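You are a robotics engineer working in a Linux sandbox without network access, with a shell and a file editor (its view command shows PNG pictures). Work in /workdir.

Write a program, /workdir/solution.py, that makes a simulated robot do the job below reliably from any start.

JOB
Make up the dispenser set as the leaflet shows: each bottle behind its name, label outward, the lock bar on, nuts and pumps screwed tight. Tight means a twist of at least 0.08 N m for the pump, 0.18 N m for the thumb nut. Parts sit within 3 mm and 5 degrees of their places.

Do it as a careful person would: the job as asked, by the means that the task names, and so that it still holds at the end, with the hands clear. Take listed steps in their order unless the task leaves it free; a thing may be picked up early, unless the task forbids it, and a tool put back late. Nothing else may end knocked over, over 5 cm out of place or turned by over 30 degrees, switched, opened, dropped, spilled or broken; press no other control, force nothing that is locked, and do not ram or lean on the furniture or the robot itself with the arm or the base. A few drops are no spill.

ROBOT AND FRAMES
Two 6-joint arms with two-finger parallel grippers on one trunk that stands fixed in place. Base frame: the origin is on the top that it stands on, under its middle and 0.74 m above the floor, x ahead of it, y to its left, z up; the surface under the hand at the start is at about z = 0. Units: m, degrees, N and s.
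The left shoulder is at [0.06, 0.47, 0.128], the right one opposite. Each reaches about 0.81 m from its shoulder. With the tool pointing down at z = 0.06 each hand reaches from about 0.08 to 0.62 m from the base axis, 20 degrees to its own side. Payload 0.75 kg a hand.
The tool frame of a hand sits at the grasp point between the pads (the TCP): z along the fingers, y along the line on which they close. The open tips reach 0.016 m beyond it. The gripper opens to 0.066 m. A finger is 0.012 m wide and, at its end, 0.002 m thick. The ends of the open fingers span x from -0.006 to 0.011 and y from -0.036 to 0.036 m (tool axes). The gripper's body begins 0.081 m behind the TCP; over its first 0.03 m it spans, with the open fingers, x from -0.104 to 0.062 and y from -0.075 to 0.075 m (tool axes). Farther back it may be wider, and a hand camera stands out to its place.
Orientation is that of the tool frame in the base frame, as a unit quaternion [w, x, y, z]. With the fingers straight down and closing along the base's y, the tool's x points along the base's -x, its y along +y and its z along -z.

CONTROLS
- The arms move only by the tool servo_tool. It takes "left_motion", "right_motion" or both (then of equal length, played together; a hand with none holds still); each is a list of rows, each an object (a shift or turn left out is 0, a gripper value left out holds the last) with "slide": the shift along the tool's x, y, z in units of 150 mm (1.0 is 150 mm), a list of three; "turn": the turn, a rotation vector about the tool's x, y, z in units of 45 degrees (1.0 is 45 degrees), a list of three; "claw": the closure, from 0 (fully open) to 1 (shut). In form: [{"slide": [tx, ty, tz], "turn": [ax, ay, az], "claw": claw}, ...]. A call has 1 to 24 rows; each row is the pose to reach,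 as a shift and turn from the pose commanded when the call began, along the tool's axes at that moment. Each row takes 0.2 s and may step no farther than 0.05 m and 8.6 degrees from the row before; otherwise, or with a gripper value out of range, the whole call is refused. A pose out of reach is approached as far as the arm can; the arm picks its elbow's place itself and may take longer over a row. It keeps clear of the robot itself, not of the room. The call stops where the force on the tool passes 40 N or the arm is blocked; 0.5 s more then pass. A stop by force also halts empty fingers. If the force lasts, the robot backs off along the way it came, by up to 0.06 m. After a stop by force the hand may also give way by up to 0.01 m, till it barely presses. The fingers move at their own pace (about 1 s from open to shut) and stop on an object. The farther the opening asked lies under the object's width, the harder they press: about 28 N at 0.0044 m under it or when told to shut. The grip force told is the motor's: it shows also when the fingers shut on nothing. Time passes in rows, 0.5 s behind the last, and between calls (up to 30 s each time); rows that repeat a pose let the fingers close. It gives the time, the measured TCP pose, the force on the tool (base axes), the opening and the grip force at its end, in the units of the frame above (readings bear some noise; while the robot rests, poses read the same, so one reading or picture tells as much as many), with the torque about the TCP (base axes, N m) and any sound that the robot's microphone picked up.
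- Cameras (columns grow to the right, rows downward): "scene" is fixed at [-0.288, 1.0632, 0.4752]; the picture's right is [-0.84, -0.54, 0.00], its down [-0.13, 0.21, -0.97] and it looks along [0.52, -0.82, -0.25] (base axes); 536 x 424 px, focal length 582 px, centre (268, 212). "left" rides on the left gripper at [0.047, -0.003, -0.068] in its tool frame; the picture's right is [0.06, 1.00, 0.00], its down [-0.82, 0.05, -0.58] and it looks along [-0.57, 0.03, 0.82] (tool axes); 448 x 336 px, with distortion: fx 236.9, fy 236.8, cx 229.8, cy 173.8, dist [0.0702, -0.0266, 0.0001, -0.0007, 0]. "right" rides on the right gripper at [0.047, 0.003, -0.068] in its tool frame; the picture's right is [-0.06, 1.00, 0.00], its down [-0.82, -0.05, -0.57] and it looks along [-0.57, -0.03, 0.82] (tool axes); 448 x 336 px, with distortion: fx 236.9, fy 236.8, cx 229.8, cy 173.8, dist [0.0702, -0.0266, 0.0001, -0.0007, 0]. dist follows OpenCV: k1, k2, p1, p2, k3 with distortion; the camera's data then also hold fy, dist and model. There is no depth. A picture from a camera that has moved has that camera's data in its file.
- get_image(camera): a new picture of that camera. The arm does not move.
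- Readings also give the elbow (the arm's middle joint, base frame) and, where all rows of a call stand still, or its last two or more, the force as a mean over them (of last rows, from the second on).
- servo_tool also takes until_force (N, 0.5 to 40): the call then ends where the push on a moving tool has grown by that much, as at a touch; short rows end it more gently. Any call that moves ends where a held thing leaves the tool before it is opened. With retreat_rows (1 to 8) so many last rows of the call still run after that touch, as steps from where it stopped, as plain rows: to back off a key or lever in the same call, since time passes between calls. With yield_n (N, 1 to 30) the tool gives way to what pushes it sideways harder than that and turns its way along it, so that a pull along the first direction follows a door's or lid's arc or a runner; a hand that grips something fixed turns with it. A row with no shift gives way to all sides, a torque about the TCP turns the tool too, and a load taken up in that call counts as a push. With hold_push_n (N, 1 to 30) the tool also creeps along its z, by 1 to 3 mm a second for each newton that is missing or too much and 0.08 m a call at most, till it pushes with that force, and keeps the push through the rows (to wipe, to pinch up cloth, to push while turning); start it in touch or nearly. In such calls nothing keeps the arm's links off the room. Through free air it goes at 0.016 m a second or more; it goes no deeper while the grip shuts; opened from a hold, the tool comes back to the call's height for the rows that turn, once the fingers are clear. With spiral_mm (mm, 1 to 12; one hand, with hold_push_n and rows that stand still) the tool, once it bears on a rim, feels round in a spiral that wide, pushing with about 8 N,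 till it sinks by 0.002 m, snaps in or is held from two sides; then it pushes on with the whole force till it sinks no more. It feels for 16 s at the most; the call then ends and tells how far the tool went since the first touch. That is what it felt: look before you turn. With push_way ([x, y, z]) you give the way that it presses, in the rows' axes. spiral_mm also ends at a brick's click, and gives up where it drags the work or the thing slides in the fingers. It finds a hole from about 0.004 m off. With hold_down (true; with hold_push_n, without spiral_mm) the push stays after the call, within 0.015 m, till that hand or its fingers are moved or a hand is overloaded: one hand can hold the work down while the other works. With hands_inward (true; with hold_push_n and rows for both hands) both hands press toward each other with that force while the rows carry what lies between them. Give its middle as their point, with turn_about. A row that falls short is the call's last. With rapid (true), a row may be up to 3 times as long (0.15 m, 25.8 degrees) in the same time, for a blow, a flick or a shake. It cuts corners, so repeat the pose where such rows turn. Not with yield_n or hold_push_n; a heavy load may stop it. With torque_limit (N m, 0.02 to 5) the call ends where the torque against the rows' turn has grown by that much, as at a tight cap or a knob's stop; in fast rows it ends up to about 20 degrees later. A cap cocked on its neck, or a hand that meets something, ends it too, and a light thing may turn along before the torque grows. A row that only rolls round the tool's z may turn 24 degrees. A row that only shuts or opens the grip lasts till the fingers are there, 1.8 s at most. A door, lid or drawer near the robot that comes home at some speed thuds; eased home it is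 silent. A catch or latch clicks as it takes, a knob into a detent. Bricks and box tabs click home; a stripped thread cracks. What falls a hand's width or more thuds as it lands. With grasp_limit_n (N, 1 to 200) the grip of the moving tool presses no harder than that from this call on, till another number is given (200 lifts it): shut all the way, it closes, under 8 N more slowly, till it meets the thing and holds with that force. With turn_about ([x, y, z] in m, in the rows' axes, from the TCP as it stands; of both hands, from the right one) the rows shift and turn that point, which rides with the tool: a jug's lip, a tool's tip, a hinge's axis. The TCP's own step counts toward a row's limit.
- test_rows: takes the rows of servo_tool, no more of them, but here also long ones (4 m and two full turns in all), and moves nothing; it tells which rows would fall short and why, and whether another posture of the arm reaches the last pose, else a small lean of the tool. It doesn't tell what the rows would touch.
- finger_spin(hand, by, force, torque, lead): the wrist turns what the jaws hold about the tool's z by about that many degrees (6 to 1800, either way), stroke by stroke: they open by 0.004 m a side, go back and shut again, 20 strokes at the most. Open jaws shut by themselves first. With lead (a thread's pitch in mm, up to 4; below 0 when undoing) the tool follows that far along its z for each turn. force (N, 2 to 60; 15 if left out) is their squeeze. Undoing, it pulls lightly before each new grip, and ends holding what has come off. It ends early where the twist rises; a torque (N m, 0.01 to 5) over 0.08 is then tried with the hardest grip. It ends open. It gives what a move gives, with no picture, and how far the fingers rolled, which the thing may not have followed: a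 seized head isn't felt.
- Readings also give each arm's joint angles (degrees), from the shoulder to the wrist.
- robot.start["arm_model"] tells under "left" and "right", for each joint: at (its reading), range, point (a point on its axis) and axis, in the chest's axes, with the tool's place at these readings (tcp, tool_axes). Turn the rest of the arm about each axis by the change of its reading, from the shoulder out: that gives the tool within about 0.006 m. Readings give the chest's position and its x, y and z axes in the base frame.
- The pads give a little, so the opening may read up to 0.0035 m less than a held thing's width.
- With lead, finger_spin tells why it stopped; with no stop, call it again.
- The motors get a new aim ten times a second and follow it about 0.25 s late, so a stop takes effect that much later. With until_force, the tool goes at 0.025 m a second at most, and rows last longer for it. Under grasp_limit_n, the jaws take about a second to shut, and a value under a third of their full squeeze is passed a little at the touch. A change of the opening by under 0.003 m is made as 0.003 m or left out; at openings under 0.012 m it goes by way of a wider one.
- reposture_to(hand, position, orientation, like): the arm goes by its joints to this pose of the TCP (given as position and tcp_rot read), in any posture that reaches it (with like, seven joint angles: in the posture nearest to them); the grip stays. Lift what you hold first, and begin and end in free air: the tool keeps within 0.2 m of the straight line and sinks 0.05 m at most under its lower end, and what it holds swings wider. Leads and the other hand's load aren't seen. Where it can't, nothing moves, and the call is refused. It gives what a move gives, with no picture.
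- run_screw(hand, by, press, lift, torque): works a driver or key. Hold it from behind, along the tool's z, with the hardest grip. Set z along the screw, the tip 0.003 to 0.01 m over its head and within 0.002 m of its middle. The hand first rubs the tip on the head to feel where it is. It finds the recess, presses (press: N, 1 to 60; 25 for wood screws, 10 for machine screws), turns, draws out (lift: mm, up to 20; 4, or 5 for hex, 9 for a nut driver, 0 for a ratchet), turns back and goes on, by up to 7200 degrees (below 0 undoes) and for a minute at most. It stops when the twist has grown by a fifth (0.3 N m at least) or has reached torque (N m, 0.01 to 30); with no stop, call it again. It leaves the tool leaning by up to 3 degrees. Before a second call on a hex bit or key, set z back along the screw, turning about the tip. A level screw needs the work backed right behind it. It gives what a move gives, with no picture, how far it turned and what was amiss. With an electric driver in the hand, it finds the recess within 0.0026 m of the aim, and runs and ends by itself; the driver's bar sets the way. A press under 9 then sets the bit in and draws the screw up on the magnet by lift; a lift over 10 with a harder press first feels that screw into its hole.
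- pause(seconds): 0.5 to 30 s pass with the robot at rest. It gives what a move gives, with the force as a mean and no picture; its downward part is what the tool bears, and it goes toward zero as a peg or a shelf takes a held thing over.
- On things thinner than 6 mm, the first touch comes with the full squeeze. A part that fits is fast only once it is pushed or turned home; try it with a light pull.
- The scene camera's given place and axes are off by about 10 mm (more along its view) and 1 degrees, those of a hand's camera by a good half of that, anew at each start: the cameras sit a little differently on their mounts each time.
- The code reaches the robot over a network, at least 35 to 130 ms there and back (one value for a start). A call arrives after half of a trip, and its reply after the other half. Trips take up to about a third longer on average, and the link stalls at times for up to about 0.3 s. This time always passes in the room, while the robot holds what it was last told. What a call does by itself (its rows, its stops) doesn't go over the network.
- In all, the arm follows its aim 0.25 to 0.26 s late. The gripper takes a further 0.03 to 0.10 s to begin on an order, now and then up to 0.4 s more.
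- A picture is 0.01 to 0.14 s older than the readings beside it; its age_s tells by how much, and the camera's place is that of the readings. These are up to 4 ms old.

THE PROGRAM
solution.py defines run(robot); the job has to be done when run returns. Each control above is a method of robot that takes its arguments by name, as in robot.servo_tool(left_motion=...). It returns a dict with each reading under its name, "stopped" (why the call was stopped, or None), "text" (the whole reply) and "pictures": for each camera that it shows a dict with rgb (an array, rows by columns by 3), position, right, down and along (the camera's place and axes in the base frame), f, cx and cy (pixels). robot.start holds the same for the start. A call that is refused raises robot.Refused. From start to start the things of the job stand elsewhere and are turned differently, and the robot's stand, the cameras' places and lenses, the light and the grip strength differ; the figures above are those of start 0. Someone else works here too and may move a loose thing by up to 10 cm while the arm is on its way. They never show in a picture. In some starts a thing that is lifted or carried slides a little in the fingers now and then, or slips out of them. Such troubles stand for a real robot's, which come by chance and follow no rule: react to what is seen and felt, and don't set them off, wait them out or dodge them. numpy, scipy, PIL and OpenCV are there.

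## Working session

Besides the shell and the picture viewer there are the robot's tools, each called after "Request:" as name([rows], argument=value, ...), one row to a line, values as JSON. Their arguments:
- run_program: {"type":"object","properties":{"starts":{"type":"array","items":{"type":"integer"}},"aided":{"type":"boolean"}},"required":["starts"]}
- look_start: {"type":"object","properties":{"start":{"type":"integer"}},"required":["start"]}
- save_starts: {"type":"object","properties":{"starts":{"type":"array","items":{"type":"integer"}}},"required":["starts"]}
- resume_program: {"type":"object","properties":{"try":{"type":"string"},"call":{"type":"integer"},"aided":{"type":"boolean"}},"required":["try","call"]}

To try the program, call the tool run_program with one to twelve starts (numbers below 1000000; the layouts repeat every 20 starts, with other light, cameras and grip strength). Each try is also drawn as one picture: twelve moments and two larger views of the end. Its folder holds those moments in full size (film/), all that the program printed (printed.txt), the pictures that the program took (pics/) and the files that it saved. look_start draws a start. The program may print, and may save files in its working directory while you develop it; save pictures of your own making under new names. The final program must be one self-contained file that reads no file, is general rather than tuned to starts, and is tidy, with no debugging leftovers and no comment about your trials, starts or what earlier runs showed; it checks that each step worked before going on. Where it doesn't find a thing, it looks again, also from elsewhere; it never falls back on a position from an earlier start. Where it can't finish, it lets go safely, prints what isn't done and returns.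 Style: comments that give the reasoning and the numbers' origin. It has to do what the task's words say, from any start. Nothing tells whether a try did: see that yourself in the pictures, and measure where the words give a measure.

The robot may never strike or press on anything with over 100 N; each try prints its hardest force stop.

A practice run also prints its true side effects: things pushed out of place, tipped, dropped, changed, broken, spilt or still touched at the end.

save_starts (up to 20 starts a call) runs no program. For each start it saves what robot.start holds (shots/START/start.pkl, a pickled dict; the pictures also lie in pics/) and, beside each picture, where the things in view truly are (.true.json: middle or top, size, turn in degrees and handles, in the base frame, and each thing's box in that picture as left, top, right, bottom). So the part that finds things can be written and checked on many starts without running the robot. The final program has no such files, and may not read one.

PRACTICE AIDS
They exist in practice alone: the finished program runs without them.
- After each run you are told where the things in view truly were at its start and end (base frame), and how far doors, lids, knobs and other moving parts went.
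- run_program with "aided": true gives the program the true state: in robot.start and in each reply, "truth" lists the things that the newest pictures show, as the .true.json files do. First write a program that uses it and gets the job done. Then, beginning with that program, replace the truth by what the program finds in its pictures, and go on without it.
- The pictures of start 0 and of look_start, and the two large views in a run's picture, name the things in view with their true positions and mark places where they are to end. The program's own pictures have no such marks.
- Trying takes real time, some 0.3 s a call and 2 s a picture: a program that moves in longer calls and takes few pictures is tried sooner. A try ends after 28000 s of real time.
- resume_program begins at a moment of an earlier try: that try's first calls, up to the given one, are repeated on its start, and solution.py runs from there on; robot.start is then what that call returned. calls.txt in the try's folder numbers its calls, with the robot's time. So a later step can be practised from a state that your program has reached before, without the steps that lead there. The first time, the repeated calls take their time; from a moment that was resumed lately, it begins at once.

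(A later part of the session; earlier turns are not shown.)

```bash
cd /workdir && cat dev/s60_scene.py dev/s70_moves.py dev/s80_stand.py
```

```text
# ---------------------------------------------------------------- looking

# The fingers leave the upper half of a hand's picture free. This ray (tool axes)
# goes through the middle of that half.
EYE = mm(47, 0, -68)
SIGHT = np.array([-np.sin(17 * DEG), 0, np.cos(17 * DEG)])
DRAWS = np.random.default_rng(0).standard_normal((1500, 6))
DRAWS[0] = 0


class Rest:
    """A way in which a part can lie: on a level of this height, or (None) on whatever it
    has fallen on; tipped and rolled by so many degrees; height (mm) and tilt so sure."""

    def __init__(self, kind, level=None, tilt=0, roll=0, sure=None):
        at = pose(turn=(tilt * DEG, 0, 0)) @ upright(0, 0, 0, roll * DEG)
        self.shape = kind.whole if tilt else kind.shape
        self.level, self.period = level, 2 * np.pi if tilt % 180 else kind.period
        # Its pose with its middle over the origin, and its lowest point on that.
        self.at = shifted(at, -np.r_[carry(at, kind.middle)[:2], carry(at, self.shape.skin)[:, 2].min()])
        height, slant = sure or ((2.5, 0.5) if level is not None else (5, 7))
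        back = adjoint(inverse(at))
        self.spread = back @ spread_of((20, 20, height), (slant, slant, 20)) @ back.T


# How each part lies at the start, and the ways in which parts were seen to fall.
USUAL = {BOTTLE: [Rest(BOTTLE, TRAY_FLOOR - 2 * MM)], BAR: [Rest(BAR, 20 * MM)], NUT: [Rest(NUT, TRAY_FLOOR - MM)],
         PUMP: [Rest(PUMP, RACK_TOP)], RACK: [Rest(RACK, TRAY_FLOOR, sure=(1, 0.5))]}
FALLEN = {BOTTLE: [Rest(BOTTLE, tilt=t) for t in (0, 90, 70, 110)],
          BAR: USUAL[BAR] + [Rest(BAR, tilt=t) for t in (0, 18)],
          NUT: [Rest(NUT, tilt=t) for t in (0, 45, 90, 135, 180)],
          PUMP: [Rest(PUMP)] + [Rest(PUMP, tilt=t, roll=r) for t in (70, 90, 108, 130) for r in (-80, 80)]}


class Scene:
    """The arms and the parts, and the means to find the parts in pictures."""

    def __init__(self, robot):
        self.belief = belief = Belief()
        self.left, self.right = self.arms = [Arm(robot, side, belief) for side in ("left", "right")]
        self.stand = Thing(belief, "stand", STAND, None)
        self.bottles = [Thing(belief, name + " bottle", BOTTLE, colour) for name, colour in
                        (("shampoo", "green"), ("conditioner", "white"), ("body wash", "orange"))]
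        self.bar = Thing(belief, "lock bar", BAR, "red wood")
        self.nuts = [Thing(belief, "thumb nut", NUT, "brass") for _ in range(2)]
        self.pumps = [Thing(belief, "pump", PUMP, "black") for _ in range(3)]
        self.rack = Thing(belief, "pump rack", RACK, "pine")
        self.things = [self.stand, *self.bottles, self.bar, *self.nuts, *self.pumps, self.rack]
        note("scene", scene=self)  #DEV

    def find_camera(self, view):
        """Find how the camera sits on the hand from the outline of the fingers."""
        arm, masked = view.arm, view.free
        view.free, view.maps = view.whole, {}
        expected, spread, _ = self.belief.between(arm.camera, arm.fingers)
        shape, steps = fingers(arm.opening), np.arange(-16, 17, 2) * MM
        starts = view.search(shape, [(expected, list(itertools.product(steps, repeat=3)))], best=4)
        fit = max((view.fit(shape, at, spread, 10, expected) for at in starts), key=lambda f: f.match)
        view.free, view.maps = masked, {}
        note("fit", view=view, name="fingers", shape=shape, fit=fit, ok=fit.match > 0.6)  #DEV
        if fit.match > 0.6:
            self.belief.learn(arm.camera, arm.fingers, fit)
        return fit.match > 0.6

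    def join(self, thing):
        """Make a part that sits in its place one shape with the stand. The stand
        alone is soon hidden, and all edges together give a surer fit."""
        thing.put(self.stand, thing.goal, spread_of(0.7, 1))
        thing.known, thing.placed = False, True
        parts = [Group([part.kind.shape], part.goal) for part in self.things if part.placed]
        self.stand.kind = Kind([STAND.shape, *parts], STAND.heart / MM, 2 * np.pi)

    def screens(self, thing):
        """The other parts, as what may hide this one (in its frame)."""
        back = inverse(thing.pose)
        return [Group([other.kind.shape], back @ other.pose, shows=False)
                for other in self.things if other.known and other is not thing]

    def judge(self, view, thing, starts, reach, colour=None, prior=None):
        """Fit the thing from each of these poses. Returns the best fit, rated from 0 to 1 by its
        edges and how far it lies from what was expected. In a search, where its colour is
        given, that counts too, and so does the share of it that is in sight."""
        expected, spread = prior or self.belief.between(view.arm.camera, thing)[:2]
        screens = Group(self.screens(thing) + [Mark(np.empty((0, 9)))])
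        shape = Group([thing.shape, screens])
        fits = [view.fit(shape, at, spread, reach, expected) for at in starts]
        for fit in fits:
            off = six(inverse(expected) @ fit.at)
            fit.surprise = off @ np.linalg.solve(spread, off)
            fit.rating = fit.match * fit.count / (fit.count + 4) / (1 + (fit.surprise / 50) ** 2)
            if colour:
                eye, heart, skin = inverse(fit.at)[:3, 3], thing.kind.heart, thing.shape.skin[::7]
                fit.share, count = view.share(colour, carry(fit.at, heart[~screens.hides(eye, heart)]))
                fit.shown = (view.in_view(carry(fit.at, skin))[1] & ~screens.hides(eye, skin)).mean()
                # A label covers up to half of a bottle.
                fit.rating *= (min(1, fit.share / 0.55) if count > 2 else 0.8) * min(1, 0.5 + fit.shown)
                if thing.kind is PUMP and thing.shape is PUMP.whole:    # a shadow is black too, but has no tube
                    share, count = view.share("white", carry(fit.at, TUBE_LINE[~screens.hides(eye, TUBE_LINE)]))
                    fit.tube = share, count  #DEV
                    fit.rating *= min(1, 0.5 + share) if count > 2 else 0.8
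            fit.shape = shape  #DEV
        return max(fits, key=lambda fit: fit.rating)

    def refit(self, view, thing):
        """The best fit of the thing among the poses that it is likely to have."""
        expected, spread, _ = self.belief.between(view.arm.camera, thing)
        skin = thing.kind.shape.skin
        skin = skin[view.in_view(carry(expected, skin))[1]]
        starts = [expected]
        if len(skin) >= 10:
            # The factor is taken from the last row up, so that a turn brings its shift along.
            root = np.linalg.cholesky(spread[::-1, ::-1])[::-1, ::-1]
            skin = skin[::len(skin) // 8]
            blur = np.array([view.project(carry(expected @ unsix(root @ d), skin)) for d in DRAWS[:20]]).std(0).max()
            if blur > 2.5:      # px; the fit alone might then settle on the wrong edges
                shifts = 1.4 * DRAWS[:int(min(25 * blur ** 2, 1500)), :3] @ (expected[:3, :3] @ root[:3, :3]).T
                turned = [expected @ unsix(1.2 * root[:, 3:] @ d[3:]) for d in DRAWS[:3 if thing.kind is NUT else 16]]
                starts += view.search(thing.shape, [(at, shifts) for at in turned], best=4)
        fit = self.judge(view, thing, starts, 10)
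        # The inner edge of a bevel makes an outline too, as of the same thing farther off.
        sight = unit(carry(fit.at, thing.kind.middle))
        way = sight @ fit.at[:3, :3]
        if thing.kind.size < 0.15 and way @ spread[:3, :3] @ way > (1.5 * MM) ** 2:
            nearer = self.judge(view, thing, [shifted(fit.at, -s * length(fit.at[:3, 3]) * sight) for s in (0.03, 0.07)], 3)
            return max(fit, nearer, key=lambda fit: fit.rating)
        return fit

    def track(self, view, thing, least=0.5, fit=None):
        """Look for the thing where it should be, and learn from what is seen."""
        fit = fit or self.refit(view, thing)
        note("fit", view=view, name=thing.name, shape=fit.shape, fit=fit, ok=fit.rating > least, thing=thing)  #DEV
        if fit.rating > least:
            self.belief.learn(view.arm.camera, thing, fit)
        return fit.rating > least

    def supports(self, rest, near, radius, step):
        """Places within radius of near at which a part can lie in this way."""
        steps = np.arange(-radius, radius, step)
        level = TRAY_FLOOR / 2 if rest.level is None else rest.level
        places = np.array([(near[0] + x, near[1] + y, level) for x in steps for y in steps])
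        if rest.level is None:      # it may also have come to lie on another part
            skin = np.vstack([carry(t.pose, t.kind.shape.skin) for t in self.things if t.known])
            skin = skin[np.argsort(-skin[:, 2])]
            tops = skin[np.unique(np.floor(skin[:, :2] / (6 * MM)), axis=0, return_index=True)[1]]
            places = np.vstack([places, tops[np.abs(tops[:, :2] - near[:2]).max(1) < radius]])
        return places

    def candidates(self, view, thing, rest, near, radius):
        """Poses in the room, within radius of near, at which the picture may show the thing."""
        kind, back = thing.kind, inverse(view.pose)
        middle = carry(rest.at, kind.middle)
        # Steps of 4 px in place, and as much at the thing's ends in turn.
        step = np.clip(4 * length(carry(back, np.r_[near[:2], middle[2]])) / view.f[0], 2 * MM, 6 * MM)
        places = self.supports(rest, near, radius, step)
        if thing.colour:
            places = places[view.near(thing.colour, carry(back, places + middle), 0.2)]
        reach = np.linalg.norm(carry(rest.at, rest.shape.skin)[:, :2], axis=1).max()
        yaws = np.linspace(0, rest.period, int(rest.period * reach / (2 * step)) + 1, endpoint=False)
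        # The outline changes with the view, so it is worked out anew for each cell.
        cells = np.floor((places - np.r_[near[:2], 0]) / max(0.06, 2 * reach) + 0.5)
        trials = []
        for cell in np.unique(cells, axis=0):
            here = places[(cells == cell).all(1)]
            for yaw in yaws:
                at, shifts = back @ upright(*here.mean(0), yaw) @ rest.at, (here - here.mean(0)) @ back[:3, :3].T
                if rest.shape is PUMP.whole:
                    shifts = shifts[view.near("white", carry(at, TUBE_LINE.mean(0)) + shifts, 0.1)]
                trials += [(at, shifts)] if len(shifts) else []
        return [view.pose @ at for at in view.search(rest.shape, trials, best=14 if rest.level is not None else 6)]

    def find(self, view, thing, rests, near, radius, least=0.55):
        """Look for the thing anywhere within radius of near, resting in one of these ways."""
        best, before, known = (least, None, None, None), thing.pose, thing.known
        thing.known = False
        for rest in rests:
            for at in self.candidates(view, thing, rest, near, radius):
                thing.put(None, at, rest.spread)
                fit = self.judge(view, thing, [inverse(view.pose) @ at], 12, thing.colour)
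                if fit.rating > best[0] and self.vacant(thing, view.pose @ fit.at):
                    best = fit.rating, fit, at, rest
        _, fit, at, rest = best
        if fit:
            thing.put(None, at, rest.spread)
            self.belief.learn(view.arm.camera, thing, fit)
        else:       # it may only be hidden
            thing.put(None, before, spread_of(5, (1, 1, 3)))
        thing.known = known or bool(fit)
        note("fit", view=view, name="find " + thing.name, shape=fit and fit.shape, fit=fit, ok=bool(fit), thing=thing)  #DEV
        return bool(fit)

    def follow(self, thing, at, spread, views):
        """Fit a guess of the thing's pose in one picture after another. Returns how much they
        speak for it, their fits, and the pose and its covariance after all of them."""
        fits = []
        for view in views:
            thing.put(None, at, spread)
            expected = inverse(view.pose) @ at
            fits.append(self.judge(view, thing, [expected], 12, thing.colour, (expected, spread)))
            at = view.pose @ fits[-1].at
            # The cameras' poses agree with each other to about 2 mm.
            spread = np.linalg.inv(np.linalg.inv(spread) + fits[-1].info) + spread_of(2, 3)
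        # Wrong guesses are rated about 0.4, and what is out of sight tells nothing.
        return sum((fit.rating - 0.4) * fit.shown for fit in fits), fits, at, spread

    def examine(self, thing, views, near, radius):
        """Search the first of these pictures for the thing, lying in any way, and take the
        guess that all of them fit best. Tells how many of them bear that out."""
        loose = spread_of(5, 6)
        guesses = [(thing.pose, loose)] + ([] if thing.goal is None else [(self.stand.pose @ thing.goal, loose)])
        thing.known = False
        guesses += [(at, rest.spread) for rest in FALLEN[thing.kind]
                    for at in self.candidates(views[0], thing, rest, near, radius)]
        firsts = [self.follow(thing, *guess, views[:1]) for guess in guesses]
        firsts = sorted((first for first in firsts if self.vacant(thing, first[2])), key=lambda first: -first[0])
        _, fits, at, spread = max((self.follow(thing, at, loose, views[::-1]) for _, _, at, _ in firsts[:12]),
                                  key=lambda result: result[0], default=(0, [], guesses[0][0], loose))
        thing.put(None, at, spread)
        note("examine", views=views, fits=fits[::-1], thing=thing)  #DEV
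        return sum(fit.rating > 0.48 and fit.shown > 0.5 for fit in fits)

    def vacant(self, thing, at):
        """Whether the thing can be at this pose: not in the top, nor where another of its kind is."""
        return carry(at, thing.kind.skin)[:, 2].min() > -0.03 and all(
            length(carry(at, thing.kind.middle) - other.middle) > 0.024 for other in self.things
            if (other.known or other.placed) and other.kind is thing.kind)

    def clearance(self, T, opening, but=None):
        """How near a hand at T comes to the mast and to the known parts, but for one."""
        return hand_clearance(carry(inverse(T), self.obstacles(but)), opening)

    def obstacles(self, but=None):
        return np.vstack([MAST.skin] + [carry(t.pose, t.kind.skin) for t in self.things if t.known and t is not but])


def vantage(point, heading, distance, lean=0.0):
    """The hand's pose from which its camera sees this point from so far off."""
    T = hand_pose((0, 0, 0), heading, lean)
    return shifted(T, point - carry(T, EYE + distance * SIGHT))


# ---------------------------------------------------------------- getting about

HEADINGS = np.arange(0, 360, 15) * DEG


class Worker(Scene):
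    """Moves that keep clear of the parts, and looks from where they can be seen."""

    def other(self, arm):
        return self.right if arm is self.left else self.left

    def ceiling(self, arm, *poses):
        """The height at which the hand with what it holds, turned as it is or as in these
        poses, passes 0.02 m over everything."""
        tops = [carry(t.pose, t.kind.skin)[:, 2].max() for t in self.things if t.known and t is not arm.held]
        # Parts not seen yet are no higher than a pump in its rack, lost ones than a pump on a neck.
        tops.append(0.175 if any(t.touched and not (t.known or t.placed) for t in self.things) else RACK_TOP + 0.04)
        load = [carry(arm.held.at, arm.held.kind.skin)] if arm.held else []
        points = np.vstack([TIPS, CORNERS, *load])
        return max(tops) + max(-(points @ T[2, :3]).min() for T in (arm.pose, *poses)) + 0.02

    def travel(self, arm, T, opening=None):
        """Go up, across and down to T; the other arm first gets out of the way."""
        if not self.other(arm).parked:
            self.park(self.other(arm))
        self.cross(arm, T, opening)

    def cross(self, arm, T, opening=None):
        height = self.ceiling(arm, T)
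        tip = arm.held.at[:3, 3] if arm.held else (0, 0, 0)
        ends = [arm.aloft(end, height, tip) for end in (arm.pose, T) if end[2, 3] < height - 0.004]
        arm.go(*ends, T, opening=opening)

    def park(self, arm):
        self.cross(arm, hand_pose((0.33, arm.sign * 0.32, max(0.24, self.ceiling(arm))), 0))

    def vantages(self, arm, point, heading, distance, lean=0.0):
        """Poses in reach and in the clear from which to see a point, the best first."""
        height = self.ceiling(arm)
        for extra in (0, 12 * DEG, 24 * DEG):
            for turn in (0, 20, -20, 45, -45, 70, -70):
                T = vantage(point, heading + turn * DEG, distance, lean + extra)
                if T[2, 3] < height and (arm.held or self.clearance(T, GAPE) < 0.03):
                    T = raised(T, height)
                if arm.solve(T) is not None:
                    yield T

    def look_at(self, arm, point, heading, distance, lean=0.0):
        """A picture of a point from about this heading, or None if it is out of sight."""
        for T in self.vantages(arm, point, heading, distance, lean):
            self.travel(arm, T)
            return arm.view()
        return None

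    def outward(self, arm, point):
        """The heading from the arm's shoulder to a point."""
        return heading_of(point - arm.joints.shoulder)


# ---------------------------------------------------------------- the stand

NUDGE = spread_of((1, 1, 0), (0, 0, 0.4))   # how far work on the stand may shift it


class StandWork(Worker):
    def __init__(self, robot):
        super().__init__(robot)
        self.trays = np.empty((0, 3))   # points at which tray has been seen

    def calibrate(self, arm):
        """Find the camera on the hand; dark things behind the fingers can spoil a try."""
        view = arm.view(arm.robot.start["pictures"][arm.side])
        for heading in (-40, 0, -80, 40):
            if self.find_camera(view):
                return
            self.travel(arm, hand_pose((0.2, arm.sign * 0.12, 0.24), arm.sign * heading * DEG))
            view = arm.view()
        raise Trouble(f"the {arm.side} camera does not show its fingers")

    def track_stand(self, view, least=0.45):
        """Look for the stand where it was, unless it fits clearly better a little way off."""
        fit, steady = self.refit(view, self.stand), self.belief.cov.copy()
        if fit.rating < 0.55 or fit.surprise > 12:
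            self.stand.loosen(25 * NUDGE)
            pushed = self.refit(view, self.stand)
            note("pushed", steady=fit.rating, pushed=pushed.rating)  #DEV
            if pushed.rating > max(fit.rating + 0.04, 0.5):
                fit = pushed
            else:
                self.belief.cov = steady
        if 0.45 < fit.rating < 0.65:    # one pocket along, half of its edges fit as well
            matches = [view.fit(self.stand.shape, fit.at @ pose((x, 0, 0)), 25 * NUDGE + spread_of(1, 0.3)).match
                       for x in (0, -PITCH, PITCH)]
            if max(matches) > max(matches[0] + 0.08, 0.6):
                note("alias", matches=np.array(matches))  #DEV
                return False
        return self.track(view, self.stand, least, fit)

    def find_stand(self, view, near):
        """Search the picture for the stand within 0.13 m of a place."""
        before = self.stand.pose
        if not self.find(view, self.stand, [Rest(self.stand.kind, 0, sure=(0.7, 0.15))], near, 0.13):
            return False
        # Its shape is the same end for end; a shift by hand does not turn it right round.
        if abs(wrap(yaw_of(self.stand.pose) - yaw_of(before))) > 90 * DEG:
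            self.stand.turn(np.pi)
        return True

    def survey_stand(self, arm, near, agreeing=2):
        """Look at the stand from several sides, till enough pictures in a row agree."""
        run = 0
        for turn, distance, lean in ((0, 0.36, 15), (-55, 0.3, 5), (45, 0.3, 15), (0, 0.27, 0),
                                     (-30, 0.42, 20), (25, 0.42, 20), (-70, 0.33, 10), (70, 0.33, 10)):
            point = self.stand.middle if run else np.r_[near[:2], DECK]
            heading = self.outward(arm, point) + arm.sign * turn * DEG
            view = self.look_at(arm, point, heading, distance, lean * DEG)
            if view is None:
                continue
            if self.stand.known and self.track_stand(view):
                run += 1
                self.note_trays(view)
                if run >= agreeing:
                    return
            else:
                run = int(self.find_stand(view, point))
        raise Trouble("the stand was not found")

    def note_trays(self, view):
        blue = cv2.erode((view.coloured("blue") & view.free).astype(np.uint8), np.ones((5, 5), np.uint8))
        rays = view.ray(4 * np.argwhere(blue[::4, ::4])[:, ::-1]) @ view.arm.camera.pose[:3, :3].T
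        eye, rays = view.arm.camera.pose[:3, 3], rays[rays[:, 2] < -0.5]
        points = eye + rays * (0.01 - eye[2]) / rays[:, 2:]
        self.trays = np.vstack([self.trays, points[(np.abs(points[:, 1]) < 0.2) & (points[:, 0] < 0.45)]])

    def spare_reach(self, at):
        """By how much the arms can do the job with upright hands on a stand at this pose.
        The left one brings the nuts to the posts, the right one the pumps to the pockets."""
        return -max(arm.overreach(hand_pose(carry(at, (s * x, 0, 0.165)), 0))
                    for arm, x in ((self.left, POST), (self.right, PITCH)) for s in (-1, 1))

    def berth(self):
        """The best pose for the stand: in both arms' reach, clear of mast and trays."""
        def gap(at, points):
            local = np.abs(carry(inverse(at), points)[:, :2]) - mm(137, 40)
            return np.min(local.max(1), initial=1.0)

        def merit(at):
            # A tray may be brushed, and a few blue specks are not a tray.
            rooms = gap(at, np.zeros((1, 3))) - MAST.radius - 0.005, gap(at, self.trays) + 0.005
            return min(self.spare_reach(at), max(min(rooms), 0.004)) + 0.1 * min(*rooms, 0.03)

        return max((upright(x, y, 0, yaw * DEG) for x in np.arange(0.2, 0.25, 0.005)
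                    for y in np.arange(-0.01, 0.06, 0.005) for yaw in range(-10, 21, 5)), key=merit)

    def bring_stand(self):
        """The arms' reaches overlap only in a strip before the mast, so the stand is
        drawn there by its posts: it is too heavy to lift."""
        goal = self.berth()
        note("berth", goal=goal, spare=self.spare_reach(goal))  #DEV
        for _ in range(7):
            at = self.stand.pose
            if self.spare_reach(at) > 0.003:
                return
            # The nearer post leads and the other trails; that one is then swung into line.
            ends = sorted((-POST, POST), key=lambda x: length(carry(at, (x, 0, 0)) - carry(goal, (-POST, 0, 0))))
            ways = [carry(goal, (to, 0, 0)) - carry(at, (x, 0, 0)) for x, to in zip(ends, (-POST, POST))]
            k = int(length(ways[0]) < 0.03 and length(ways[1]) > length(ways[0]))
            try:
                self.drag(ends[k], carry(goal, ((-POST, POST)[k], 0, 0)))
            except Trouble as trouble:
                note("trouble", text=str(trouble))  #DEV
                self.let_go()
                self.survey_stand(self.left, self.stand.middle)
        raise Trouble("the stand could not be brought within reach")

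    def drag(self, end, to):
        """Take the post at this end low down, and draw it to a place."""
        stand = self.stand

        def grip(point, heading, height=0.066):     # the stud then ends 0.019 m under the palm
            return hand_pose((*point[:2], height), heading) @ pose(-PADS)

        post = carry(stand.pose, (end, 0, 0))
        arm = min(self.arms, key=lambda arm: max(arm.overreach(grip(p, 0)) for p in (post, to)))
        inward = heading_of(stand.middle - post)
        headings = [h for h in sorted(HEADINGS, key=lambda h: abs(wrap(h - inward)))
                    if all(arm.solve(grip(p, h + d * DEG)) is not None for p in (post, to) for d in (-15, 15))]
        if not headings:
            raise Trouble("the stand is out of reach")
        heading = headings[0]
        self.travel(arm, arm.eased(grip(post, heading, self.ceiling(arm))), GAPE)
        if not self.track_stand(arm.view()):
            raise Trouble("the stand is no longer where it was seen")
        post = carry(stand.pose, (end, 0, 0))
        arm.go(arm.eased(grip(post, heading, 0.15)), grip(post, heading, 0.075), pace=0.02)
        arm.settle(grip(post, heading), 2.5 * MM)
        arm.set_fingers(0)
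        if not 7 * MM < arm.opening < 14 * MM:
            raise Trouble("the fingers missed the post")
        try:
            # The arm gives some 0.03 m under the drag, so it is sent on by what is missing.
            aim = to
            for _ in range(4):
                arm.go(arm.eased(grip(aim, heading)), pace=0.012)
                missing = (to - carry(arm.pose, PADS)) * (1, 1, 0)
                if length(missing) < 4 * MM or length(aim + missing - to) > 0.06:
                    break
                aim = aim + 0.9 * missing
        finally:
            self.let_go()
            # The other end has followed the post about as a trailer would.
            now, far = carry(arm.pose, PADS) * (1, 1, 0), carry(stand.pose, (-end, 0, 0))
            for s in np.linspace(0, 1, 20):
                hitch = post + s * (now - post)
                far = hitch + 2 * POST * unit(far - hitch)
            stand.put(None, upright(*(now + far) / 2, heading_of((now - far) * end)),
                      spread_of((8, 20, 0.7), (0.15, 0.15, 7)))
            note("dragged", at=stand.pose)  #DEV
        self.survey_stand(arm, stand.middle, 1)

    def let_go(self):
        for arm in self.arms:
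            if arm.opening < GAPE - 5 * MM:
                arm.relax()
                arm.set_fingers(GAPE)
```

```bash
cd /workdir && cat dev/s82_search.py dev/s84_hands.py dev/s85_salvage.py
```

```text
# ---------------------------------------------------------------- finding parts

# The two trays lie one before each arm.
TRAYS = {"left": np.array([0.36, 0.31, 0]), "right": np.array([0.36, -0.24, 0])}
# The part of the top that the arms can work on, in patches that fit in a picture.
PATCHES = [np.array([x, y, 0]) for x in (0.14, 0.3, 0.46) for y in (-0.42, -0.27, -0.11, 0.11, 0.27, 0.42)]


class Searching(StandWork):
    def survey(self, arm, wanted, company):
        """Look over the arm's tray, from one side after another, for the wanted part and
        those that stand near it. Tells whether the wanted one was seen."""
        place = wanted.middle if wanted.known else TRAYS[arm.side]
        missing = [thing for thing in company if thing.parent is None and not thing.touched]
        for count, (turn, distance, lean) in enumerate(((55, 0.3, 5), (95, 0.3, 5), (0, 0.27, 0),
                                                        (-45, 0.3, 10), (-90, 0.3, 20), (20, 0.4, 15))):
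            heading = self.outward(arm, place) + arm.sign * turn * DEG
            view = self.look_at(arm, np.r_[place[:2], 0.05], heading, distance, lean * DEG)
            if view is not None:
                missing = [thing for thing in missing if not self.sight(view, thing, place, 0.2)]
            if not missing or wanted not in missing and count >= 3:
                return True
        return False

    def sight(self, view, thing, place, radius):
        """See the thing where it was, or else search the picture for it."""
        return (thing.known and self.track(view, thing, 0.45)
                or self.find(view, thing, USUAL[thing.kind], place, radius, 0.48))

    def peer(self, point, heading, distance, lean):
        """A picture of a point by whichever arm is nearer to the place to take it from."""
        for arm in sorted(self.arms, key=lambda arm: arm.overreach(vantage(point, heading, distance, lean))):
            view = self.look_at(arm, point, heading, distance, lean)
            if view is not None:
                return view
        return None

    def hunt(self, thing, last):
        """Find a part that may have fallen, looking first where it was last. One picture
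        leaves it open how it lies, so a find has to be borne out from close by."""
        last = np.clip(last, (0.1, -0.45, 0), (0.5, 0.45, 0))
        patches = sorted(PATCHES, key=lambda patch: length(patch - last))
        thing.known, thing.touched = False, True
        for first, place in [(0, last), (70, last), *itertools.product((0, 70), patches)]:
            views, radius, distance = [], 0.15, 0.3
            for turn in (first, 65, -45, 10):
                arm = self.left if place[1] > self.stand.middle[1] else self.right
                view = self.peer(place, self.outward(arm, place) + arm.sign * turn * DEG, distance, 12 * DEG)
                if view is None:
                    break
                views.insert(0, view)
                agreeing = self.examine(thing, views, place, radius)
                thing.known = agreeing > 0
                if agreeing >= 2 and len(views) >= 3:
                    note("hunted", name=thing.name, at=thing.pose)  #DEV
                    return
                if not agreeing:
                    break
                place, radius, distance = thing.middle, 0.04, 0.14 + 0.6 * thing.kind.size
            thing.known = False
        raise Trouble(f"the {thing.name} was not found")

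    def locate(self, arm, thing, company):
        """Find a part on this arm's tray, or else wherever it has got to."""
        if thing.touched:
            self.hunt(thing, thing.middle)
        elif not self.survey(arm, thing, company):
            self.hunt(thing, thing.middle if thing.known else TRAYS[arm.side])


# ---------------------------------------------------------------- taking and carrying

GLIMPSE = 0.35      # from close by the stand is half in shadow, and a true fit may be rated this low


def grip_at(x, z, heading):
    """A hand's pose, in a part's frame, with the point between its pads at x, 0, z."""
    return hand_pose((x, 0, z), heading) @ pose(-PADS)


class Handling(Searching):
    def room(self, thing, at, grip):
        """How much room the open hand has on its way to this grip, with the thing at a pose."""
        T, kind = at @ grip, thing.kind
        tips = TIPS * (1, kind.opening / 2 / MM, 1)
        # The tips may come down flush with the thing's foot; the body has to pass a tray's rim.
        gap = min(carry(T, tips)[:, 2].min() - carry(at, kind.shape.skin)[:, 2].min() + 4 * MM,
                  carry(T, CORNERS)[:, 2].min() - 15 * MM,
                  hand_clearance(carry(inverse(grip), kind.skin), kind.opening) + 4 * MM)
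        if gap < 0:
            return -1.0
        others = carry(inverse(T), self.obstacles(thing))
        return min(gap, *(hand_clearance(others + (0, 0, way), kind.opening) for way in (0, 0.04, 0.08)))

    def reaches(self, arm, T):
        """Whether the arm gets to T from above, with 6 degrees of roll in hand for corrections."""
        way_in = T @ pose((0, 0, -0.08))
        rolled = [T @ pose(turn=(0, 0, turn * DEG)) for turn in (-6, 6)]
        return all(arm.solve(P) is not None for P in (*rolled, arm.eased(way_in), arm.eased(raised(way_in, 0.24))))

    def grasp(self, arm, thing):
        """Shut the fingers; the pads' give makes them read up to 3.5 mm less than the width."""
        arm.set_fingers(0)
        note("gripped", opening=arm.opening, squeeze=arm.squeeze)  #DEV
        if not -4.5 * MM < arm.opening - thing.kind.width < 2 * MM:
            raise Trouble(f"the fingers missed the {thing.name}")

    def pick(self, arm, thing, grip, height, refuges):
        """Take the thing with the hand at grip in its frame, looking twice on the way in, and
        lift it. If a step fails, it is to be put down at one of refuges; with none, where it lay."""
        def short_by(way):
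            return arm.eased(thing.pose @ grip @ pose((0, 0, -way)))

        slanting = lean_of(short_by(0)) > 10 * DEG
        above = short_by(0.08) if slanting else arm.eased(raised(short_by(0), self.ceiling(arm)))
        self.travel(arm, above, thing.kind.opening)
        for way in (0.03, 0):
            thing.loosen(spread_of(1.5, 1))     # what counts here is its place from this hand
            if not self.track(arm.view(), thing, 0.35):
                raise Trouble(f"the {thing.name} is no longer where it was seen")
            arm.go(short_by(way), pace=0.02)
        lying = thing.pose
        if not thing.touched:
            thing.home, thing.touched = lying, True
        # Small parts are aimed at more finely, as they have to go onto a thread.
        arm.settle(short_by(0), (1.2 if thing.kind.width < 0.04 else 2) * MM)
        self.grasp(arm, thing)
        # The fingers centre the thing between them.
        at = thing.seen_from(arm.hand)
        at[1, 3] -= carry(at @ grip, PINCH)[1]
        thing.put(arm.hand, at, 0)
        arm.held, arm.grasp, arm.refuges = thing, arm.opening, list(refuges) or [lying]
        self.allow_slide(arm, (1.5, 0.5, 1.5), (4, 6, 4) if slanting else (1.5, 1.5, 2))
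        # Unless it lies on its side, it may stand in a hole, and is drawn out along its axis.
        way = lying[:3, 2] if tilt_of(lying) < 45 * DEG else UP
        lifts = [arm.eased(shifted(arm.pose, h * way), carry(at, (0, 0, -h))) for h in (height / 2, height)]
        arm.go(*lifts, pace=0.012)
        self.check_hold(arm)

    def set_down(self, arm, at):
        """Put the held thing down at a pose, let go, and draw the hand back."""
        thing = arm.held

        def over(height):
            return arm.eased(shifted(at, height * UP) @ inverse(thing.at), carry(thing.at, thing.kind.middle))

        self.travel(arm, over(0.03))
        self.check_hold(arm)
        arm.settle(over(0.012), 3 * MM)
        arm.go(over(-4 * MM), pace=0.003)
        self.open_hand(arm, None, thing.kind.opening)
        thing.put(None, at, spread_of((4, 4, 1), 4))

    def put_away(self, arm):
        """Free the hand. Each time this fails, the next of the refuges has its turn."""
        arm.refuges.append(arm.refuges.pop(0))
        self.set_down(arm, arm.refuges[-1])

    def open_hand(self, arm, parent, opening):
        """Let go of the held thing, which from now on rides with another frame."""
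        arm.relax()
        arm.set_fingers(opening)
        arm.held.attach(parent, spread_of((2, 2, 3), 2))
        arm.held = None
        self.withdraw(arm)

    def withdraw(self, arm):
        """Go up over everything; an open hand first backs out along its fingers."""
        out = arm.pose @ pose((0, 0, 0 if arm.held or lean_of(arm.pose) < 10 * DEG else -0.06))
        arm.go(arm.aloft(out, 0), arm.aloft(out, self.ceiling(arm)), pace=0.02)

    def allow_slide(self, arm, shift, turn):
        """The held thing may have moved by so much (mm, degrees; tool axes) between the pads."""
        back = adjoint(inverse(arm.held.at) @ pose(PADS + mm(0, 0, 14)))
        arm.held.loosen(back @ spread_of(shift, turn) @ back.T)

    def check_hold(self, arm):
        """A picture, from which is learnt how the thing sits in the hand by now."""
        thing, view = arm.held, arm.view()
        if arm.opening < arm.grasp - 4 * MM:
            raise Trouble(f"the {thing.name} has slipped out of the fingers")
        self.allow_slide(arm, (0.2, 0.1, 0.3), 0.2)
        fit, steady = self.refit(view, thing), self.belief.cov.copy()
        self.allow_slide(arm, (3, 0.3, 4), (0.7, 6, 1.5))
        slid = self.refit(view, thing)
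        note("hold", steady=fit.rating, slid=slid.rating)  #DEV
        if slid.rating > fit.rating + 0.04:
            fit = slid
        else:
            self.belief.cov = steady
        self.track(view, thing, 0.35, fit)
        return view

    def hand_for(self, arm, goal, height=0.0, pivot=(0, 0, 0)):
        """The hand's pose that puts what it holds so high over a pose on the stand. If the
        hand has to lean for its reach, it does so about a pivot on the thing."""
        T = self.stand.pose @ shifted(goal, height * UP) @ inverse(arm.held.at)
        return arm.eased(T, carry(arm.held.at, pivot))

    def watch(self, arm):
        """Put the other hand where its camera sees the stand and the work from the side."""
        other = self.other(arm)
        across = wrap(yaw_of(self.stand.pose), np.pi) - other.sign * 90 * DEG
        for T in self.vantages(other, carry(self.stand.pose, (0, 0, 0.1)), across, 0.3, 35 * DEG):
            return self.cross(other, T)

    def measure(self, arm):
        """Look, with the other hand too if it is watching, and tell how far the held thing's
        feet are from their places (stand axes)."""
        thing, other = arm.held, self.other(arm)
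        arm.hand.loosen(spread_of(0.7, 0.2))    # in touch, the arm bends more than it reads
        seen = self.track_stand(self.check_hold(arm), GLIMPSE)
        if not seen and other.parked:
            self.watch(arm)
        if not other.parked:
            view = other.view()
            for hull in finger_hulls(arm.opening):
                view.cover(carry(arm.hand.seen_from(other.camera), hull))
            seen |= self.track_stand(view)
            self.track(view, thing)
        if not seen:
            raise Trouble("the stand is no longer where it was seen")
        return self.astray(thing)

    def astray(self, thing):
        off = carry(thing.seen_from(self.stand), thing.kind.feet) - carry(thing.goal, thing.kind.feet)
        note("measure", off=(off * 1000).round(1), turn=(six(thing.seen_from(self.stand) @ inverse(thing.goal))[3:] / DEG).round(1))  #DEV
        return off

    def bring(self, arm, height):
        """Carry the held thing to this height over its place."""
        self.travel(arm, self.hand_for(arm, arm.held.goal, height))
        self.watch(arm)
        self.measure(arm)

    def enter(self, arm, hover, rim, bevel, radii, twist=0.0):
        """Get the held thing past a rim that lies so far over its place. It will not slide
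        on the flat, but off a bevel it does when stirred. So it is set down, and lifted
        again with a better aim unless it has landed within the bevel's width."""
        thing = arm.held
        # On touching, the soft arm splays outward by about 1 mm.
        splay = unit((self.stand.pose @ thing.goal)[:2, 3] - arm.joints.shoulder[:2])
        allowance = -1 * MM * splay @ self.stand.pose[:2, :3]
        for attempt in range(10):
            aim = shifted(thing.goal, allowance * (1, 1, 0))
            arm.go(self.hand_for(arm, aim, hover + 4 * MM), pace=0.008)
            self.measure(arm)
            arm.settle(self.hand_for(arm, aim, hover), 1 * MM, carry(thing.at, thing.kind.feet), 5)
            arm.go(self.hand_for(arm, aim, rim - 5 * MM), pace=0.002)
            off = landing = self.measure(arm)
            if off[:, 2].max() > rim - 5 * MM and np.abs(off[:, :2]).max() < bevel:
                arm.stir(radii, 6 * MM, twist)
                off = self.measure(arm)
            if off[:, 2].max() < rim - 5 * MM and np.abs(off[:, :2]).max() < 4 * MM:
                return
            allowance = np.clip(allowance - 0.6 * landing.mean(0), -4 * MM, 4 * MM)
        raise Trouble(f"the {thing.name} does not go in")

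    def seat(self, arm):
        """Lower what has entered to its place; stirring frees it where it binds. Whether
        it is right down shows best once the hand is off it."""
        arm.go(self.hand_for(arm, arm.held.goal, -2 * MM), pace=0.004)
        for _ in range(3):
            if self.measure(arm)[:, 2].max() < 2.5 * MM:
                break
            arm.stir((3 * MM, 2 * MM), 4 * MM)

    def release(self, arm, opening):
        """Let go of what stands on the stand by now, go straight up, and look at it."""
        thing = arm.held
        self.open_hand(arm, self.stand, opening)
        arm.hand.loosen(WANDER)
        self.stand.loosen(NUDGE)
        seen = False
        for view in (self.other(arm).view(), arm.view()):
            seen |= self.track_stand(view) and self.track(view, thing)
        if not seen or not self.sits(thing):
            raise Trouble(f"the {thing.name} does not sit in its place")

    def sits(self, thing):
        """Whether a bottle or the bar is in its place; pockets and studs leave it under 1 mm of play."""
        turned = six(inverse(thing.goal) @ thing.seen_from(self.stand))[3:]
        return (np.abs(self.astray(thing)) < mm(4, 4, 3)).all() and length(turned) < 6 * DEG


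# ---------------------------------------------------------------- fallen parts
# A part on its side is taken with the hand slanting one way, and stood up with the
# hand slanting the other way. One that is upside down is first laid on its side.

class Salvage(Handling):
    def __init__(self, robot):
        super().__init__(robot)
        self.dice = np.random.default_rng(0)

    def slanting_grips(self, thing):
        """The ways to take a part as it lies, the best first: arm, grip, and the grip's lean on the part."""
        kind, found = thing.kind, []
        sides = {BOTTLE: HEADINGS[::6], BAR: HEADINGS[::12]}.get(kind, HEADINGS)
        for x, side, lean in itertools.product(BAR_GRIPS if kind is BAR else [0], sides, range(-175, 180, 10)):
            grip = hand_pose((x, 0, kind.waist), side, lean * DEG) @ pose(-PINCH)
            T = thing.pose @ grip
            if lean_of(T) < 56 * DEG and abs(T[2, 1]) < 0.5:
                room = self.room(thing, thing.pose, grip)
                # Level fingers and a small lean on the part are best. A little chance
                # makes a second try go differently from a failed one.
                merit = min(room / MM, 8) - 6 * abs(T[2, 1]) - 0.05 * abs(lean) + self.dice.random()
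                found += [(merit - 2 * arm.overreach(T), arm, grip, lean * DEG)
                          for arm in self.arms if room > -2 * MM and self.reaches(arm, T)]
        return [way[1:] for way in sorted(found, key=lambda way: -way[0])]

    def free_spots(self, thing):
        """Places to leave a part at, each with the room round it: where it came from, and
        the roomiest ones on the bare top in the left arm's reach."""
        others = self.obstacles(thing)

        def room(spot, points):
            return np.linalg.norm(points[:, :2] - spot[:2], axis=1).min(initial=1.0)

        spots = [np.array([x, y, 0]) for x in np.arange(0.14, 0.47, 0.04) for y in np.arange(0.02, 0.19, 0.02)]
        spots = [(spot, min(room(spot, others), room(spot, self.trays) + 5 * MM)) for spot in spots
                 if self.left.overreach(hand_pose(spot + 0.1 * UP, 0)) < -0.02]
        spots = sorted(spots, key=lambda spot: -min(spot[1], room(spot[0], others) / 2))[:12:2]
        if thing.kind is PUMP or thing.home is None:
            return spots
        return [(thing.home[:3, 3], room(thing.home[:3, 3], others))] + spots

    def placings(self, thing, grip, lean, standing, spots):
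        """Poses in which a part so held may be left, standing or on its side."""
        if thing.kind is BAR:
            yield from (thing.home @ pose(turn=yaw * UP) for yaw in (0, np.pi) if standing and thing.home is not None)
            return
        if thing.kind is PUMP and standing:
            neck = self.stand.pose @ shifted(thing.goal, NECK_RIM * UP)
            yield from (neck @ pose(turn=yaw * UP) for yaw in HEADINGS if abs(lean) < 66 * DEG)
            return
        lean -= 0 if standing else np.sign(lean) * 90 * DEG
        # A nut rights itself from 35 degrees, so it may be let go before it is quite round.
        leans = [lean - np.sign(lean) * short * DEG for short in ((0, 10, 20) if thing.kind is NUT else (0,))]
        for lean, (spot, room), heading in itertools.product(leans, spots, HEADINGS[::2]):
            at = hand_pose((0, 0, 0), heading, lean) @ inverse(grip)
            skin = carry(at, thing.kind.skin[::3])
            middle = (skin.min(0) + skin.max(0)) / 2
            # Laid across the arm's line, it can be taken again from either end.
            across = abs(np.sin(heading - self.outward(self.left, spot))) > 0.7
            fits = np.linalg.norm((skin - middle)[:, :2], axis=1).max() + 8 * MM < room
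            if abs(lean) < 60 * DEG and fits and (standing or across):
                yield shifted(at, spot - np.r_[middle[:2], skin[:, 2].min()])

    def salvage(self, thing):
        """Move a part that cannot be taken as usual, if possible to stand where it can."""
        ways, spots = self.slanting_grips(thing), self.free_spots(thing)
        for standing, (arm, grip, lean) in itertools.product((True, False), ways):
            for at in self.placings(thing, grip, lean, standing, spots):
                # The thing will not lie in the hand just as planned, so some reach is kept spare.
                if (arm.overreach(at @ grip) < -0.01 and self.room(thing, at, grip) > 3 * MM
                        and self.reaches(arm, at @ grip)):
                    note("salvage", side=arm.side, lean=float(lean / DEG), hand=thing.pose @ grip, to=at, then=at @ grip, room=self.room(thing, thing.pose, grip), ways=len(ways))  #DEV
                    self.pick(arm, thing, grip, 0.03, [at, thing.pose])
                    return self.put_away(arm)
        raise Trouble(f"there is no way to take the {thing.name}")

    def take(self, thing, arms, grips, height=0.03, refuges=()):
        """Lift the thing with the first arm and grip that can also bring it to its goal."""
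        goal = self.stand.pose @ thing.goal
        for arm, grip in itertools.product(arms, grips):
            if (lean_of(thing.pose @ grip) < 35 * DEG and self.room(thing, thing.pose, grip) > 2 * MM
                    and self.reaches(arm, thing.pose @ grip) and self.reaches(arm, arm.eased(goal @ grip))):
                self.pick(arm, thing, grip, height, refuges)
                return arm
        self.salvage(thing)
        raise Trouble(f"the {thing.name} had to be moved first")
```

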